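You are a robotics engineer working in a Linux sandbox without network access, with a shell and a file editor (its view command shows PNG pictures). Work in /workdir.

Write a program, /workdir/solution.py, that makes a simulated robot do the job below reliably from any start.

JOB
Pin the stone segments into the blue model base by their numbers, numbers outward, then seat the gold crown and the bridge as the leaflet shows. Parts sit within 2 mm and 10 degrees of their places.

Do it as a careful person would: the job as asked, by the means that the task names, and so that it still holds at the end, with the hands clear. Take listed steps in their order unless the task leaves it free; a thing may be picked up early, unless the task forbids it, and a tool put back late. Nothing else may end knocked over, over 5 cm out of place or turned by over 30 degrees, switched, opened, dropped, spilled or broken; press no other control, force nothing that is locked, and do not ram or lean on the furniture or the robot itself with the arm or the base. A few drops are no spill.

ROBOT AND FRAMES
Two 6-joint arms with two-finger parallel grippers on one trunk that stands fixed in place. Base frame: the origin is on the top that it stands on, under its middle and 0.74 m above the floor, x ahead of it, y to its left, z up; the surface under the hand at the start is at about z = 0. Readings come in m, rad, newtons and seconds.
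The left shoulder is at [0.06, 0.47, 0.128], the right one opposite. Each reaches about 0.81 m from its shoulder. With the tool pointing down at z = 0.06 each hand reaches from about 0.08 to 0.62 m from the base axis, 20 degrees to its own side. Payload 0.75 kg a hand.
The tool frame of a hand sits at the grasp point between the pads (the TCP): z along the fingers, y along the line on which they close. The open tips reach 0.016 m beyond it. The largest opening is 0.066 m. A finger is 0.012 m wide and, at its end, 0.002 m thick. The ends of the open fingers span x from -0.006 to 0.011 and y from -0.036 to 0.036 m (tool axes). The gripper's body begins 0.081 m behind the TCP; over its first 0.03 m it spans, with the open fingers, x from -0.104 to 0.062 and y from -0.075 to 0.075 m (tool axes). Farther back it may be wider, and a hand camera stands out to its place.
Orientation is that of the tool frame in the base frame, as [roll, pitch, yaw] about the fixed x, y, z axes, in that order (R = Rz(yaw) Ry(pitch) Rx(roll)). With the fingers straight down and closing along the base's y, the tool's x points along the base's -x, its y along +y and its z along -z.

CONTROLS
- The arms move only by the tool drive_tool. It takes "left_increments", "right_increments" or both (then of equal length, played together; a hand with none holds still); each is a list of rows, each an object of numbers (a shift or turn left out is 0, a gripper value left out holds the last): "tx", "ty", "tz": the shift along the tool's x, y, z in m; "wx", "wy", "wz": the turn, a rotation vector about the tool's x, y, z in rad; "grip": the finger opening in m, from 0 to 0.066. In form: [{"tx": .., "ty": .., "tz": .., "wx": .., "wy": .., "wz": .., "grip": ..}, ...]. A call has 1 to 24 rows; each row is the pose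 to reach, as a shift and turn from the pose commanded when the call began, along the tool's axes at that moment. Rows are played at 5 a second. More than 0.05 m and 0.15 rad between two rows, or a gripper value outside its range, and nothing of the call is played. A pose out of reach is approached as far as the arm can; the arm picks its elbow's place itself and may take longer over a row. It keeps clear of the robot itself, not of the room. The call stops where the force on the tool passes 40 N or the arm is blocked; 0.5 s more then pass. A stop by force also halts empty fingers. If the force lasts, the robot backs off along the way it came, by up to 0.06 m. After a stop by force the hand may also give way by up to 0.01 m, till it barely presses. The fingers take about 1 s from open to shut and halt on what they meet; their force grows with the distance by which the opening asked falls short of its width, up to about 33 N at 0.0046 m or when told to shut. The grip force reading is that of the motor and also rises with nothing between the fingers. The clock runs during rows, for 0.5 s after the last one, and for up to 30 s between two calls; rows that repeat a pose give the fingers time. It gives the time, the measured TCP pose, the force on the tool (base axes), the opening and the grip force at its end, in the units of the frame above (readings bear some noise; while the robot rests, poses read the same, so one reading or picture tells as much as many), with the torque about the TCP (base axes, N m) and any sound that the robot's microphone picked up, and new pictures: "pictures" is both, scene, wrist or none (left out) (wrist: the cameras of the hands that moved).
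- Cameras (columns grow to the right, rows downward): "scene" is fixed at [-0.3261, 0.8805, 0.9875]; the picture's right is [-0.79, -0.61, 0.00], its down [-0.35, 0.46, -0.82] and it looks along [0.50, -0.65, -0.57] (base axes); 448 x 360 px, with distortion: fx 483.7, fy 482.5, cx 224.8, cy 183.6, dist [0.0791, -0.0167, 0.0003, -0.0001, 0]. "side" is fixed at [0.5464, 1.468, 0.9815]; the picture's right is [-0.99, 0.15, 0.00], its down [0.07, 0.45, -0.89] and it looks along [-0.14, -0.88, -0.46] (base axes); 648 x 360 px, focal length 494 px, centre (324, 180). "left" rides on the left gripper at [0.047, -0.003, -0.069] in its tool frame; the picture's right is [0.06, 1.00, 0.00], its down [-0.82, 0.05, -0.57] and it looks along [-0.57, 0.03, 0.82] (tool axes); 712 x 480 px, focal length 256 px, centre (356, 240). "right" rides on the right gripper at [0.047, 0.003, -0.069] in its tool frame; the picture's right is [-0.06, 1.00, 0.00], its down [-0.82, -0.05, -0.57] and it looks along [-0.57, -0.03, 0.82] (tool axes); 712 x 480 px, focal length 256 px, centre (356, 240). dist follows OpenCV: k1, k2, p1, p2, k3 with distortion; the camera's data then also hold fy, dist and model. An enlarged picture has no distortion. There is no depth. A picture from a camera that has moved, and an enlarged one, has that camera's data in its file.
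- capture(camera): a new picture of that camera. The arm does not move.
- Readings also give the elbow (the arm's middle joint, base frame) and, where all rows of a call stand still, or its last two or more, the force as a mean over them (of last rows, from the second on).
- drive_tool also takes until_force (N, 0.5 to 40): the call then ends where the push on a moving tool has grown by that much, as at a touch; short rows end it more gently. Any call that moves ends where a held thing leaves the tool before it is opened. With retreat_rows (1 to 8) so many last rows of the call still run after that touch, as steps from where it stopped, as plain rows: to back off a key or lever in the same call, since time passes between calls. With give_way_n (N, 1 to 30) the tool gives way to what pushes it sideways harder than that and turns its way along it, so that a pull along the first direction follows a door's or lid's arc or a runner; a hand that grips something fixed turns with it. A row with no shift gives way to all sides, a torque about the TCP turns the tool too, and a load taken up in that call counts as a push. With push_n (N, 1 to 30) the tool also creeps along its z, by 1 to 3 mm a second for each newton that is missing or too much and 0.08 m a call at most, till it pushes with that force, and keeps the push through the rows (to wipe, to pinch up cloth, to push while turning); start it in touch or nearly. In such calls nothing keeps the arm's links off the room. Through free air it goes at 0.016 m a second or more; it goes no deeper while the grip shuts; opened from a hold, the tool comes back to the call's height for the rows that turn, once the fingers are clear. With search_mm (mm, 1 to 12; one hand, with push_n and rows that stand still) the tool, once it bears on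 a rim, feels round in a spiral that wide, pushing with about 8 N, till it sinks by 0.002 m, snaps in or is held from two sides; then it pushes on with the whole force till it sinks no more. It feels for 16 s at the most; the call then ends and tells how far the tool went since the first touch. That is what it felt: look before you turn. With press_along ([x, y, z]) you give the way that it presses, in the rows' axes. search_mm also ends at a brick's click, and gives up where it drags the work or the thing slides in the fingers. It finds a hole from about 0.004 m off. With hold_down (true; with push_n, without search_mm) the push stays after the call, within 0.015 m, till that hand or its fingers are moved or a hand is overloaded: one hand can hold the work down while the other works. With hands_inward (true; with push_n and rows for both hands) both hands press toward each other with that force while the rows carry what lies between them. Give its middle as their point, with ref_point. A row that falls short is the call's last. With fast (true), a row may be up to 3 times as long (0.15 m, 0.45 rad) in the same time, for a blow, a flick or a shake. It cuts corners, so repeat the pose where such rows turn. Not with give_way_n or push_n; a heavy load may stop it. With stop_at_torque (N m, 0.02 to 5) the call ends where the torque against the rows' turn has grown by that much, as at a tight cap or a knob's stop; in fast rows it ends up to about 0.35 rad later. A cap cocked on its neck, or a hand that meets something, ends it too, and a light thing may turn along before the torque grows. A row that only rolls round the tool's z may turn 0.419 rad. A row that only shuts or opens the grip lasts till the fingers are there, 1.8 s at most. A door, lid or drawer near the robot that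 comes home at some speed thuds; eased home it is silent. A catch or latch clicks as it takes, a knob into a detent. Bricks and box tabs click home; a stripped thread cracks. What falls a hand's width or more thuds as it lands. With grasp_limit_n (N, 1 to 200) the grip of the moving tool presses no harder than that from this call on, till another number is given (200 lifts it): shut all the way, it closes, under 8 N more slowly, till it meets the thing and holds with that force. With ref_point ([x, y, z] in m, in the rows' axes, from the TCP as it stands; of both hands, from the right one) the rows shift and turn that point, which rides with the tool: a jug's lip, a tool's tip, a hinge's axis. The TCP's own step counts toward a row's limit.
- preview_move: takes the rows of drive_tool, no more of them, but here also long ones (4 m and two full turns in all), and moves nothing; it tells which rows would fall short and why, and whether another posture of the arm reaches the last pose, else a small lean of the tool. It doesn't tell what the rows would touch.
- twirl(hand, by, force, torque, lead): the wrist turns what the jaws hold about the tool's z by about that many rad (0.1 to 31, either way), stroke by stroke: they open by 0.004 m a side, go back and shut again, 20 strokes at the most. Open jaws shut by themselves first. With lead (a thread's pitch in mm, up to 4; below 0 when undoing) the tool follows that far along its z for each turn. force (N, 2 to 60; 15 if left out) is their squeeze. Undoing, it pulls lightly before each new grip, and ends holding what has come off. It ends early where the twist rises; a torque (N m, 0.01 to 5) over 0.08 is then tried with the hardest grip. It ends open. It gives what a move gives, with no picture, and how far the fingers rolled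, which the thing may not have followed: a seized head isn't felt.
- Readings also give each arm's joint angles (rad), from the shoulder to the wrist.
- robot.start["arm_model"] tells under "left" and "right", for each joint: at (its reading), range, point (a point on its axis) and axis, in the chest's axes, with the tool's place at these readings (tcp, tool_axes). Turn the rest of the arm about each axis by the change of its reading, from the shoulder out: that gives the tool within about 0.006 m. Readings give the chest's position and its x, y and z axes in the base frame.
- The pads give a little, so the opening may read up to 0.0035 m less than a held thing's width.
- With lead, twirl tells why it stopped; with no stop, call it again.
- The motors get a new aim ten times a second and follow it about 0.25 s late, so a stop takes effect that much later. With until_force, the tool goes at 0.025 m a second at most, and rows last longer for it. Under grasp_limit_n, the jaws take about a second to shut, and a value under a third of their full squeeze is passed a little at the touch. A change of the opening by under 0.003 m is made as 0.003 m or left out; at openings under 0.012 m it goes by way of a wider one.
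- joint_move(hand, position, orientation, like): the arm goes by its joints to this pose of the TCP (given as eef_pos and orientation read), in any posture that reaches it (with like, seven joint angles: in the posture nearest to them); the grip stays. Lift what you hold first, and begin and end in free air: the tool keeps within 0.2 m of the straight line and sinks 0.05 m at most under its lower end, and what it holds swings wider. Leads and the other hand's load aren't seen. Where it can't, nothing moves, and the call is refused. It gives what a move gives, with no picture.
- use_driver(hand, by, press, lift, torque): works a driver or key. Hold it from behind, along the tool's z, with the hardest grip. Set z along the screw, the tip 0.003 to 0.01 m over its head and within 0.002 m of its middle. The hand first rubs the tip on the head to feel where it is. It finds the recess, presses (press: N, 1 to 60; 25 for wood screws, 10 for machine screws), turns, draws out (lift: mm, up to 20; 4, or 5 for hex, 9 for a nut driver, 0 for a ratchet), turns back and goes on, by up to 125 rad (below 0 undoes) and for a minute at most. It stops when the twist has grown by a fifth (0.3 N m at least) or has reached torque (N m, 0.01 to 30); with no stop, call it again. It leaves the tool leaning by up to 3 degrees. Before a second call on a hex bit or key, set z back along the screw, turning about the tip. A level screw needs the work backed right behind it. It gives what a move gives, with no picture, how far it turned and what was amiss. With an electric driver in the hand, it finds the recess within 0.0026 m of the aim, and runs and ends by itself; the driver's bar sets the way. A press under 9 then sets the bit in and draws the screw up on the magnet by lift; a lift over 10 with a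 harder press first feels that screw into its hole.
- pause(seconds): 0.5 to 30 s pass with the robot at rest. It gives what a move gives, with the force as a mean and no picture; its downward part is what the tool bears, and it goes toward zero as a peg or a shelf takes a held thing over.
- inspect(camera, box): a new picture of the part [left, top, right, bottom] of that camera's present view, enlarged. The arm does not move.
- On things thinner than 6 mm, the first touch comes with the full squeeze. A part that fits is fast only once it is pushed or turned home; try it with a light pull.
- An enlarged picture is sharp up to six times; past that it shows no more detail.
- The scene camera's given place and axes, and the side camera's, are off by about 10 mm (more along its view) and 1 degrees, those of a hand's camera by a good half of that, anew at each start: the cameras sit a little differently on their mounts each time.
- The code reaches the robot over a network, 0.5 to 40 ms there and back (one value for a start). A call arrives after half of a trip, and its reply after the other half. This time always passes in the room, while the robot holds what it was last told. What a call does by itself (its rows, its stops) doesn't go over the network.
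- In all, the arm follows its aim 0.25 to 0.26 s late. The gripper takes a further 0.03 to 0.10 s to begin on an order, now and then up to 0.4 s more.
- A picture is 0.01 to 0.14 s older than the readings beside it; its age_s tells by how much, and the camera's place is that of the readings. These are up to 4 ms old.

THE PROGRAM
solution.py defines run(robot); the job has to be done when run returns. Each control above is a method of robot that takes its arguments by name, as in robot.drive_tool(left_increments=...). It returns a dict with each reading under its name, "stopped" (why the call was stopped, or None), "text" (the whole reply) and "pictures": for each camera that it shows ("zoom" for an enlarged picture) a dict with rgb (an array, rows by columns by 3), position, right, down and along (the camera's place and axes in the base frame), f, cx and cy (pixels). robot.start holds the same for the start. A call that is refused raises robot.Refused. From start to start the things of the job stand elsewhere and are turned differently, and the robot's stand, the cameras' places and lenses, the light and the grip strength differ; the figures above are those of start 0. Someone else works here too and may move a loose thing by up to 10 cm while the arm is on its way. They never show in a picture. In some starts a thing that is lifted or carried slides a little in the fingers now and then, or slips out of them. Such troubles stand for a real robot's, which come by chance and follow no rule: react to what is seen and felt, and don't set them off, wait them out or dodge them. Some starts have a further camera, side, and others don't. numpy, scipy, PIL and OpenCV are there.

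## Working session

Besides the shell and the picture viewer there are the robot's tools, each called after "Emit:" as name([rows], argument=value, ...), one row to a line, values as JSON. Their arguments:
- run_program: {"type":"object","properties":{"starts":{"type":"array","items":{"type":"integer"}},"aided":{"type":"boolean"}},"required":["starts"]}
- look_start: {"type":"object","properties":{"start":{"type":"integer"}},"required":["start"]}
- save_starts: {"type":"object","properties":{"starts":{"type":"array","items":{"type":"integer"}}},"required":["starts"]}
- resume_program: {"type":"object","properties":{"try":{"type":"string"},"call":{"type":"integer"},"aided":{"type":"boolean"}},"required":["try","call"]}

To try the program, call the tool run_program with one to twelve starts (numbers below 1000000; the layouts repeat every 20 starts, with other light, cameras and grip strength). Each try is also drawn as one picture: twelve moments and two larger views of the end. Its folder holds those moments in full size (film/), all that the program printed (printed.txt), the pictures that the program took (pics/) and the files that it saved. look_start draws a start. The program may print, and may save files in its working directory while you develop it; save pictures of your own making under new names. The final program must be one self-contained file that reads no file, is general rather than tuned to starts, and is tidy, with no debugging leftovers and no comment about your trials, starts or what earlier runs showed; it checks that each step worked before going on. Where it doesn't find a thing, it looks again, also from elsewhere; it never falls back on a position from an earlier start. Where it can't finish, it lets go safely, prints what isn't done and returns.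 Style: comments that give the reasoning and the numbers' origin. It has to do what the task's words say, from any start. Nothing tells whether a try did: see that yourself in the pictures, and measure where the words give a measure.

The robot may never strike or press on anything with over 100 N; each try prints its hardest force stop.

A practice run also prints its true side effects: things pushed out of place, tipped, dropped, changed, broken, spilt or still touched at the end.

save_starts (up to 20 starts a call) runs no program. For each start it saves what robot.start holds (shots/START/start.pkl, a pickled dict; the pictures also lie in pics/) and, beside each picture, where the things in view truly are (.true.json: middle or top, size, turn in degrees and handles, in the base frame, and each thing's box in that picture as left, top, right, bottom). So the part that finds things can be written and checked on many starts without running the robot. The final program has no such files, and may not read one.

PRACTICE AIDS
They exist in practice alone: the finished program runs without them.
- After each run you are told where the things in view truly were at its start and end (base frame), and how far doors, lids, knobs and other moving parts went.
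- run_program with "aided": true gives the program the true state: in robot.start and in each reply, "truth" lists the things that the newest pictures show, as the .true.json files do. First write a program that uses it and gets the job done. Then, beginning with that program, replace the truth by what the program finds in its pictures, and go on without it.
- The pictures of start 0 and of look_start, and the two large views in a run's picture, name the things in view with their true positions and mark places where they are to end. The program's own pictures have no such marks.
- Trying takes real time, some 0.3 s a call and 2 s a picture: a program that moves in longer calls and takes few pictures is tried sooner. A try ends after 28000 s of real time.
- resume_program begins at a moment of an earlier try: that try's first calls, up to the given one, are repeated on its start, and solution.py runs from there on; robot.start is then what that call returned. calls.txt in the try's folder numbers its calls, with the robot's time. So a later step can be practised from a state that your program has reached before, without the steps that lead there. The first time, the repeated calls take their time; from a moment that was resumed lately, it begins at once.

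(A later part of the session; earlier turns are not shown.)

View /tmp/m.png

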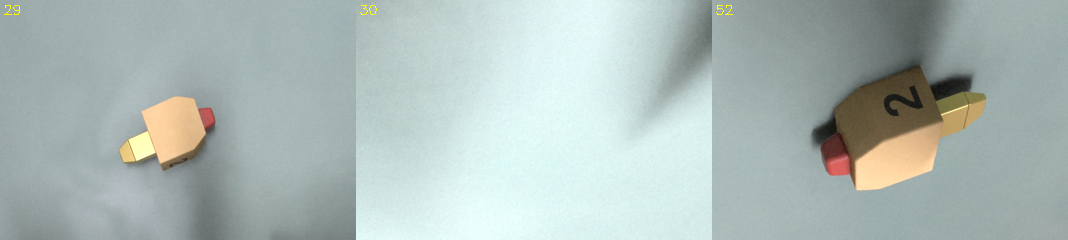

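```bash
cd /workdir/dev; wc -l src/*.py
```

```text
    14 src/a_header.py
   106 src/b_geometry.py
   137 src/c_solids.py
    41 src/d_models.py
   124 src/d_parts.py
    65 src/d_robot_model.py
   172 src/e_vision.py
    82 src/f_colours.py
   191 src/g_arm.py
   146 src/h_room.py
    60 src/i_calibration.py
   217 src/j_survey.py
   189 src/k_recognition.py
   165 src/l_planning.py
   326 src/m_scout.py
   256 src/n_handling.py
   122 src/o_job.py
  2413 total
```

```bash
cd /workdir/dev; cat src/a_header.py src/b_geometry.py src/g_arm.py src/h_room.py
```

```text
"""Builds the dental die model with the right arm and its hand camera."""
from contextlib import suppress
from dataclasses import dataclass, field
from functools import cached_property, lru_cache
from itertools import product

import cv2
import numpy as np
from scipy.optimize import least_squares
from scipy.spatial import ConvexHull
from scipy.spatial.transform import Rotation

MM = 0.001
DEG = np.pi / 180


# ---------------------------------------------------------------------------
# Poses (4 x 4 matrices; most helpers also take stacks of them)
# ---------------------------------------------------------------------------

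def shift(x, y, z):
    pose = np.eye(4)
    pose[:3, 3] = x, y, z
    return pose


def turn(axis, angle):
    """The turn about the axis 'x', 'y' or 'z' by one angle or by an array of them."""
    angle = np.asarray(angle, float)
    i, j = {"x": (1, 2), "y": (2, 0), "z": (0, 1)}[axis]
    pose = np.tile(np.eye(4), angle.shape + (1, 1))
    pose[..., i, i] = pose[..., j, j] = np.cos(angle)
    pose[..., j, i] = np.sin(angle)
    pose[..., i, j] = -np.sin(angle)
    return pose


def inverse(pose):
    back = np.array(pose)
    back[..., :3, :3] = np.swapaxes(pose[..., :3, :3], -1, -2)
    back[..., :3, 3] = -np.einsum("...ij,...j->...i", back[..., :3, :3], pose[..., :3, 3])
    return back


def carry(pose, points):
    """Points, given in the axes of a pose (or of each in a stack), in the outer axes."""
    points = np.asarray(points, float)
    if points.ndim == 1:
        return pose[..., :3, :3] @ points + pose[..., :3, 3]
    return points @ np.swapaxes(pose[..., :3, :3], -1, -2) + pose[..., None, :3, 3]


def nudged(pose, step):
    """The pose shifted by step[:3] and turned about its own origin by step[3:], in the outer axes."""
    moved = np.array(pose)
    moved[..., :3, :3] = Rotation.from_rotvec(step[3:]).as_matrix() @ pose[..., :3, :3]
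    moved[..., :3, 3] += step[:3]
    return moved


def step_between(start, end):
    """The step with which nudged() leads from start to end."""
    spin = Rotation.from_matrix(end[..., :3, :3] @ np.swapaxes(start[..., :3, :3], -1, -2))
    return np.concatenate([end[..., :3, 3] - start[..., :3, 3], spin.as_rotvec()], -1)


def gap_between(one, other):
    """The distance and the angle between two poses."""
    step = step_between(one, other)
    return np.linalg.norm(step[..., :3], axis=-1), np.linalg.norm(step[..., 3:], axis=-1)


def unit(vectors):
    return vectors / np.maximum(np.linalg.norm(vectors, axis=-1, keepdims=True), 1e-12)


def heading(pose):
    """The angle of a pose's x axis about the vertical."""
    return np.arctan2(pose[..., 1, 0], pose[..., 0, 0])


def levelled(pose):
    return shift(*pose[:3, 3]) @ turn("z", heading(pose))


# ---------------------------------------------------------------------------
# The right arm's kinematics (lengths and ranges as in robot.start["arm_model"])
# ---------------------------------------------------------------------------

SHOULDER = np.array([0.06, -0.47, 0.128])
UPPER_ARM, ELBOW_OFFSET, FOREARM, HAND = 0.3, 0.06, 0.3, 0.2
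# The joints' ranges, less a margin. Elbow and wrist stay bent by 0.3 rad, off their singular poses.
JOINT_LOW = np.array([-1.2, -1.7, 0.52, -1.9, 0.30, -2.97])
JOINT_HIGH = np.array([2.3, 1.16, 2.95, 1.9, 2.14, 2.97])
FINGERS_DOWN = turn("y", np.pi)


def link_poses(joints):
    """The poses of the upper arm's rear corner, the elbow, the wrist and the tool."""
    q = np.moveaxis(np.asarray(joints, float), -1, 0)
    corner = shift(*SHOULDER) @ turn("z", q[0]) @ turn("y", q[1]) @ shift(0, 0, UPPER_ARM)
    elbow = corner @ shift(ELBOW_OFFSET, 0, 0) @ turn("y", q[2])
    wrist = elbow @ shift(0, 0, FOREARM) @ turn("z", q[3]) @ turn("y", q[4])
    return corner, elbow, wrist, wrist @ turn("z", q[5]) @ shift(0, 0, HAND)


def joints_for(tool):
    """The joint angles, elbow up, for a tool pose; NaN where it is out of reach."""
    wrist = tool[..., :3, 3] - HAND * tool[..., :3, 2] - SHOULDER
    out, up = np.hypot(wrist[..., 0], wrist[..., 1]), wrist[..., 2]
    upper, slant = np.hypot(UPPER_ARM, ELBOW_OFFSET), np.arctan2(ELBOW_OFFSET, UPPER_ARM)
    cosine = (out ** 2 + up ** 2 - upper ** 2 - FOREARM ** 2) / (2 * upper * FOREARM)
    bend = np.arccos(np.where(abs(cosine) <= 1, cosine, np.nan))
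    waist = np.arctan2(wrist[..., 1], wrist[..., 0])
    lean = np.arctan2(out, up) - np.arctan2(FOREARM * np.sin(bend), upper + FOREARM * np.cos(bend))
    rest = inverse(turn("z", waist) @ turn("y", lean + bend)) @ tool
    return np.stack([waist, lean - slant, bend + slant,
                     np.arctan2(rest[..., 1, 2], rest[..., 0, 2]),
                     np.arccos(np.clip(rest[..., 2, 2], -1, 1)),
                     np.arctan2(rest[..., 2, 1], -rest[..., 2, 0])], -1)


# ---------------------------------------------------------------------------
# The arm: calibrated readings, and moves that allow for the joints' friction
# ---------------------------------------------------------------------------

class Trouble(Exception):
    """A step has not worked; the caller looks again and plans anew."""


class NoWay(Trouble):
    """A move can't be made as planned; all is still where it was, so a new plan will do."""


class Lost(Trouble):
    """A thing is not where it was last seen."""

    def __init__(self, thing):
        super().__init__("something is no longer in its place")
        self.thing = thing


def read_tool(reply, hand="right"):
    pose = shift(*reply[hand + "_eef_pos"])
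    pose[:3, :3] = Rotation.from_euler("xyz", reply[hand + "_orientation"]).as_matrix()
    return pose


def as_rows(poses, grip):
    """Rows for drive_tool from poses in the axes of the pose commanded so far."""
    steps = step_between(np.eye(4), poses)
    for last, spin in zip(steps[:, 3:], steps[1:, 3:]):
        # Past half a turn the rotation vector has to go on growing, or the row would lead back the other way.
        longer = spin - 2 * np.pi * unit(spin)
        if spin.any() and np.linalg.norm(longer - last) < np.linalg.norm(spin - last):
            spin[:] = longer
    return [dict(zip(("tx", "ty", "tz", "wx", "wy", "wz"), step.tolist()), grip=float(grip)) for step in steps]


def read_camera(data):
    pose = shift(*data["position"])
    pose[:3, :3] = Rotation.from_matrix(np.column_stack([data["right"], data["down"], data["along"]])).as_matrix()
    return pose


def straight(start, end, spacing=4 * MM):
    """Poses on the straight way from start to end, both included."""
    step = step_between(start, end)
    count = int(max(np.linalg.norm(step[:3]) / spacing, np.linalg.norm(step[3:]) / 0.05)) + 2
    return np.array([nudged(start, share * step) for share in np.linspace(0, 1, count)])


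def evenly(aims, pace):
    """Joint angles on the way through the given ones, with the hand at most `pace` (m) and 0.13 rad apart."""
    fine = np.vstack([aims[0], *(np.linspace(a, b, 2 + int(abs(b - a).max() / 0.01))[1:] for a, b in zip(aims, aims[1:]))])
    poses = link_poses(fine)[3]
    distance, angle = gap_between(poses[:-1], poses[1:])
    progress = np.r_[0, np.cumsum(np.maximum(distance / pace, angle / 0.13) + 1e-9)]
    marks = np.linspace(0, progress[-1], int(progress[-1]) + 2)[1:]
    return np.column_stack([np.interp(marks, progress, column) for column in fine.T])


def park_left_arm(robot):
    """Takes the idle left hand, level as it is, out of the right arm's half of the table."""
    here = read_tool(robot.start, "left")
    if here[1, 3] < 0.35:
        goal = shift(0.3 - here[0, 3], 0.4 - here[1, 3], 0.02) @ here
        robot.drive_tool(left_increments=as_rows(inverse(here) @ straight(here, goal, 0.035)[1:], WIDE_OPEN))


class Arm:
    # A joint moves only when its aim leads it by so much (rad): backward in the first row,
    # forward in the second. These were read in small steps to and fro, and are adapted on the way.
    LEADS = np.array([[-3.0, -18.0, -6.5, -2.5, -6.0, -3.5], [3.0, 11.0, 6.5, 2.5, 5.0, 3.5]]) * 1e-3
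    # The shoulder's leads change with the arm's reach beyond 0.3 m, in rad per metre.
    LEADS_BY_REACH = np.array([[0, -0.07, 0, 0, 0, 0], [0, -0.02, 0, 0, 0, 0]])
    # Every step of a joint scatters by about this much, so smaller ones are not worth making.
    LEAST_STEP = np.array([0.8, 1.0, 1.0, 1.2, 1.2, 2.0]) * 1e-3

    def __init__(self, robot):
        self.robot = robot
        self.offsets = np.zeros(6)
        self.note(robot.start)
        self.lens = robot.start["pictures"]["right"]
        self.given_camera = self.camera = inverse(read_tool(robot.start)) @ read_camera(self.lens)
        self.grip = WIDE_OPEN
        self.load = np.zeros((0, 3))    # the corners of what the hand holds, in its axes
        self.learnt = np.zeros((2, 6))
        self.aim = self.reading + self.leads(self.reading).mean(0)

    def leads(self, joints):
        _, _, wrist, tool = link_poses(joints)
        reach = np.linalg.norm((0.7 * wrist + 0.3 * tool)[..., :2, 3] - SHOULDER[:2], axis=-1)
        return self.LEADS + self.learnt + self.LEADS_BY_REACH * (reach - 0.3)[..., None, None]

    def note(self, reply):
        self.reply = reply
        self.reading = joints_for(read_tool(reply))
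        self.opening = reply["right_gripper_width"]

    @property
    def joints(self):
        return self.reading + self.offsets

    @property
    def pose(self):
        return link_poses(self.joints)[3]

    def camera_pose(self, reading):
        return link_poses(reading + self.offsets)[3] @ self.camera

    def send(self, aims, **options):
        """Plays joint aims as rows; returns why the robot stopped, if it did."""
        for first in range(0, len(aims), 24):
            poses = inverse(link_poses(self.aim)[3]) @ link_poses(aims[first:first + 24])[3]
            self.note(self.robot.drive_tool(right_increments=as_rows(poses, self.grip), **options))
            self.aim = aims[first:first + 24][-1]
            # A row that falls short ends the call without a stop, far from the last aim.
            short = not (abs(self.aim - self.reading) < 0.07).all()
            if self.reply["stopped"] or short:
                dev("STOP", np.round(self.aim, 2), np.round(self.reading, 2), [l for l in self.reply["text"].split("\n") if not l.startswith(("left_", "right_", "chest", "time"))])  # dev
                self.aim = self.reading + self.leads(self.reading).mean(0)
                return self.reply["stopped"] or "a row fell short"
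        return None

    def accepts(self, path):
        """Whether the robot would take the arm through true joint angles; it has its own idea of its body."""
        aims = path[np.linspace(0, len(path) - 1, min(len(path), 24)).round().astype(int)] - self.offsets
        poses = inverse(link_poses(self.aim)[3]) @ link_poses(aims + self.leads(aims).mean(1))[3]
        text = self.robot.preview_move(right_increments=as_rows(poses, self.grip))["text"]
        if "fall short" in text: dev("PREVIEW", text[:200], np.round(aims[[0, len(aims) // 2, -1]], 2).tolist())  # dev
        return "fall short" not in text

    def follow(self, legs, pace=0.04, learn=True):
        """Moves through true joint angles, with aims that lead the joints as friction needs."""
        rows, goal = [self.aim], self.reading
        for leg in legs:
            goals = np.vstack([goal, leg - self.offsets])
            steps, goal = np.diff(goals, axis=0), goals[-1]
            # The first aim only takes up the slack, so that all joints then start together.
            ways = (np.sign(steps) * (abs(steps) > 1e-4) * (np.ptp(goals, axis=0) > self.LEAST_STEP))[[0, *range(len(steps))]]
            leads = self.leads(goals)
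            aims = goals + leads.mean(1) + ways * (leads[:, 1] - leads.mean(1))
            # The arm is 0.25 s late, so it gets two rows to arrive, or it would cut the corner.
            rows += [*evenly(np.vstack([rows[-1], aims]), pace), aims[-1], aims[-1]]
        # The last row eases off, lest the joints creep on.
        stopped = self.send(np.array(rows[1:] + [goal + leads[-1].mean(0)]))
        if stopped:
            raise Trouble(stopped)
        if learn:
            change = (0.4 * (goal - self.reading) * abs(ways[-1])).clip(-0.006, 0.006)
            # A part of it holds for the other way too: the middle between the leads drifts.
            self.learnt += change * np.where(ways[-1] == np.array([[-1], [1]]), 1.0, 0.7)

    def slide(self, goal, pace=0.012, learn=True):
        """Moves the hand straight to a pose nearby."""
        path = joints_for(straight(self.pose, goal, 0.015)[1:])
        if not np.isfinite(path).all() or abs(path - self.joints).max() > 0.9:
            raise NoWay("the pose is out of reach")
        self.follow([path], pace, learn)

    def settle(self, goal, frame, tolerance, tries=8):
        """Corrects the pose until a frame that rides on the hand is within a tolerance on each of its axes."""
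        for _ in range(tries):
            if (abs((inverse(goal @ frame) @ self.pose @ frame)[:3, 3]) < tolerance).all():
                return True
            self.slide(goal)
        return False

    def has_lost_load(self):
        """Whether the fingers, told to shut, have met (the thinnest part is 7 mm thick)."""
        return self.grip == 0 and self.opening < 3.5 * MM

    def set_grip(self, opening, **options):
        self.grip = opening
        self.send(np.array([self.aim, self.aim]), **options)

    def look(self, points=None):
        """A new picture, enlarged (six times at most) to what holds the given points."""
        if points is None:
            data = self.robot.capture(camera="right")["pictures"]["right"]
        else:
            whole = Picture(self.lens, self.camera_pose(self.reading))
            pixels = whole.pixels(np.asarray(points))
            half = np.clip((np.ptp(pixels, axis=0) / whole.size).max() / 2, 1 / 12, 1 / 2) * whole.size
            middle = np.clip((pixels.min(0) + pixels.max(0)) / 2, half, whole.size - half)
            frame = np.r_[middle - half, middle + half].round().astype(int).tolist()
            data = self.robot.inspect(camera="right", box=frame)["pictures"]["zoom"]
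        picture = Picture(data, self.camera_pose(self.reading))
        picture.reading, picture.opening, picture.hand, picture.load = self.reading, self.opening, self.pose, self.load
        return picture


# ---------------------------------------------------------------------------
# Moving about without touching anything
# ---------------------------------------------------------------------------

def orientations(yaws, pitches, rolls):
    """Every orientation of a hand that points down, turned and leant by the given angles."""
    yaw, pitch, roll = np.array(list(product(yaws, pitches, rolls))).T
    return turn("z", yaw) @ turn("y", pitch) @ turn("x", roll) @ FINGERS_DOWN


TABLE_MARGIN = 3 * MM


def within_limits(joints):
    return ((joints > JOINT_LOW) & (joints < JOINT_HIGH)).all(-1)


def bearing(point):
    """The direction in which a point lies from the shoulder."""
    return np.arctan2(point[1] - SHOULDER[1], point[0] - SHOULDER[0])


class Mover:
    """Plans and makes the arm's free moves among the things of a Scene."""

    CRUISE_HEIGHT = 72 * MM     # a finished model is 55 mm tall, and nothing loose is taller

    def __init__(self, arm, scene):
        self.arm, self.scene = arm, scene
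        self.refused = np.zeros((0, 6))         # postures to which no way was found
        self.random = np.random.default_rng(0)

    def possible(self, joints):
        """Which postures keep the joints in range and the links off the wall."""
        links = np.stack([pose[..., 1, 3] for pose in link_poses(joints)[:3]])
        fresh = (abs(joints[..., None, :] - self.refused).max(-1) > 0.15).all(-1)
        return within_limits(joints) & (links.min(0) > self.scene.wall + LINK_RADIUS) & fresh

    def room(self, joints, opening=None, ignore=(), loaded=True):
        """The least room (m) that the hand and its load have in any of these postures."""
        joints = np.atleast_2d(joints)
        if not self.possible(joints).all():
            return -1.0
        corner, _, _, tool = link_poses(joints)
        local = self.points(opening, loaded)
        points = carry(tool, local)
        along = (corner[:, :3, 3] - SHOULDER)[:, None] / UPPER_ARM
        beside = points - SHOULDER - along * ((points - SHOULDER) * along).sum(-1, keepdims=True).clip(0, UPPER_ARM)
        things = [thing for thing in OWN_PARTS + self.scene.things if thing not in ignore]
        near = np.minimum(clearances(points, things), points[..., 2] - TABLE_MARGIN) + allowance(local)
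        return min(near.min(), points[..., 1].min() - self.scene.wall - 8 * MM,
                   np.linalg.norm(beside, axis=-1).min() - LINK_RADIUS - 10 * MM)

    def points(self, opening=None, loaded=True):
        hand = hand_points(round(self.arm.opening if opening is None else opening, 3))
        return np.vstack([hand, self.arm.load]) if loaded else hand

    def lowest(self, pose):
        return (pose[..., 2, :3] @ self.points().T + pose[..., 2, 3:]).min()

    def ascent(self, pose, extra):
        """The postures straight up from a pose to above the cruising height, as far as they are possible."""
        top = shift(0, 0, extra + max(self.CRUISE_HEIGHT - self.lowest(pose), 0)) @ pose
        path = joints_for(straight(pose, top, 0.01))
        return path[np.r_[True, self.possible(path[1:]).cumprod() > 0]]

    def ways_to(self, goal):
        """Legs of joint angles: up, across and down, ever higher and farther round."""
        ends = {extra: [self.ascent(pose, extra) for pose in (self.arm.pose, goal)] for extra in (0, 0.025, 0.06, 0.11)}
        plain = [(extra, pull, 0) for extra in ends for pull in (0, 0.5, 1)]
        for extra, pull, scatter in plain + [(extra, self.random.uniform(), 0.4) for extra in 40 * list(ends)]:
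            up, down = ends[extra]
            across = np.linspace(up[-1], down[-1], 4)
            across[1:3, 1:5] += pull * (HUB_JOINTS - across[1:3])[:, 1:5]
            across[1:3] += scatter * self.random.normal(size=(2, 6))
            across = np.vstack([np.linspace(a, b, 2 + int(abs(b - a).max() / 0.06))[1:] for a, b in zip(across, across[1:])])
            floor = min(self.lowest(link_poses(path[-1])[3]) for path in (up, down))
            if self.possible(across).all() and self.lowest(link_poses(across)[3]) > min(floor, self.CRUISE_HEIGHT) - 4 * MM:
                yield up, across, down[::-1]

    def travel(self, goal):
        """Takes the hand to a pose by a way on which each leg has room, or no less room than its ends."""
        refusals = 0
        for up, across, down in self.ways_to(goal):
            legs = [leg for leg in (up, np.vstack([up[-1], across]), down) if np.ptp(leg, axis=0).max() > 1e-3]
            if all(self.has_room(leg) for leg in legs):
                if not legs:
                    return
                if self.arm.accepts(np.vstack(legs)):
                    return self.arm.follow([leg[1:] for leg in legs])
                refusals += 1
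                if refusals > 3:
                    break
        self.refused = np.vstack([self.refused[-20:], np.nan_to_num(joints_for(goal))])
        raise NoWay("there is no clear way")

    def has_room(self, leg):
        needed = np.clip(min(self.room(leg[0]), self.room(leg[-1])) - 1.5 * MM, -3 * MM, 10 * MM)
        # The first postures of all only lead away from where the hand is already.
        onward = leg[min(2, len(leg) - 1):]
        return self.room(onward[::5]) >= needed and self.room(onward) >= needed

    def viewpoints(self, point, sight, distance):
        """Hand poses from which the camera sees a point, as nearly as may be along `sight`."""
        arm = self.arm
        poses = orientations(bearing(point) + np.linspace(-2.9, 2.9, 25), np.arange(-0.9, 0.8, 0.15), (-0.45, 0, 0.45))
        # The point may show anywhere from straight ahead of the camera to between the open fingers.
        aside, farther = np.array(list(product((0.1, 0.3, 0.5), (0, 0.02, 0.05, 0.09)))).T
        lines = np.column_stack([-np.sin(aside), 0 * aside, np.cos(aside)])
        places = arm.camera[:3, 3] + lines * (distance + farther)[:, None]
        poses = np.repeat(poses[:, None], len(lines), 1)
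        poses[..., :3, 3] = point - np.einsum("nmij,mj->nmi", poses[..., :3, :3], places)
        sights = np.einsum("nmij,mj->nmi", poses[..., :3, :3], lines)
        joints = joints_for(poses)
        cost = (np.arccos(np.clip(sights @ unit(np.asarray(sight, float)), -1, 1)) + 5 * farther
                + 0.05 * abs(joints - arm.joints).sum(-1) + 0.15 * (1 + poses[..., 2, 2]))
        usable = self.possible(joints)
        for pose in poses[usable][np.argsort(cost[usable])[:1500]]:
            if self.lowest(pose) > 22 * MM and self.room(joints_for(pose)) > 8 * MM:
                yield pose

    def look_from(self, point, sight, distance, subjects=()):
        """Moves the camera to see a point, with nothing but the subjects in between."""
        others = [thing for thing in self.scene.things + OWN_PARTS
                  if thing not in subjects and thing.distances(point[None], 1.0)[0] > 0]
        failures = 0
        for pose in self.viewpoints(point, sight, distance):
            line = np.linspace(point, (pose @ self.arm.camera)[:3, 3], 40)[3:]
            if all(thing.distances(line, 10 * MM).min() > 3 * MM for thing in others):
                try:
                    return self.travel(pose)
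                except NoWay:
                    failures += 1
                    if failures > 4:
                        break
        raise NoWay("there is no place to look from")


def sight_line(azimuth, slant):
    """The direction of a look toward an azimuth, `slant` off straight down."""
    return np.array([np.cos(azimuth) * np.sin(slant), np.sin(azimuth) * np.sin(slant), -np.cos(slant)])


HUB_JOINTS = joints_for(shift(0.3, -0.27, 0.17) @ turn("z", 0.7) @ FINGERS_DOWN)
```

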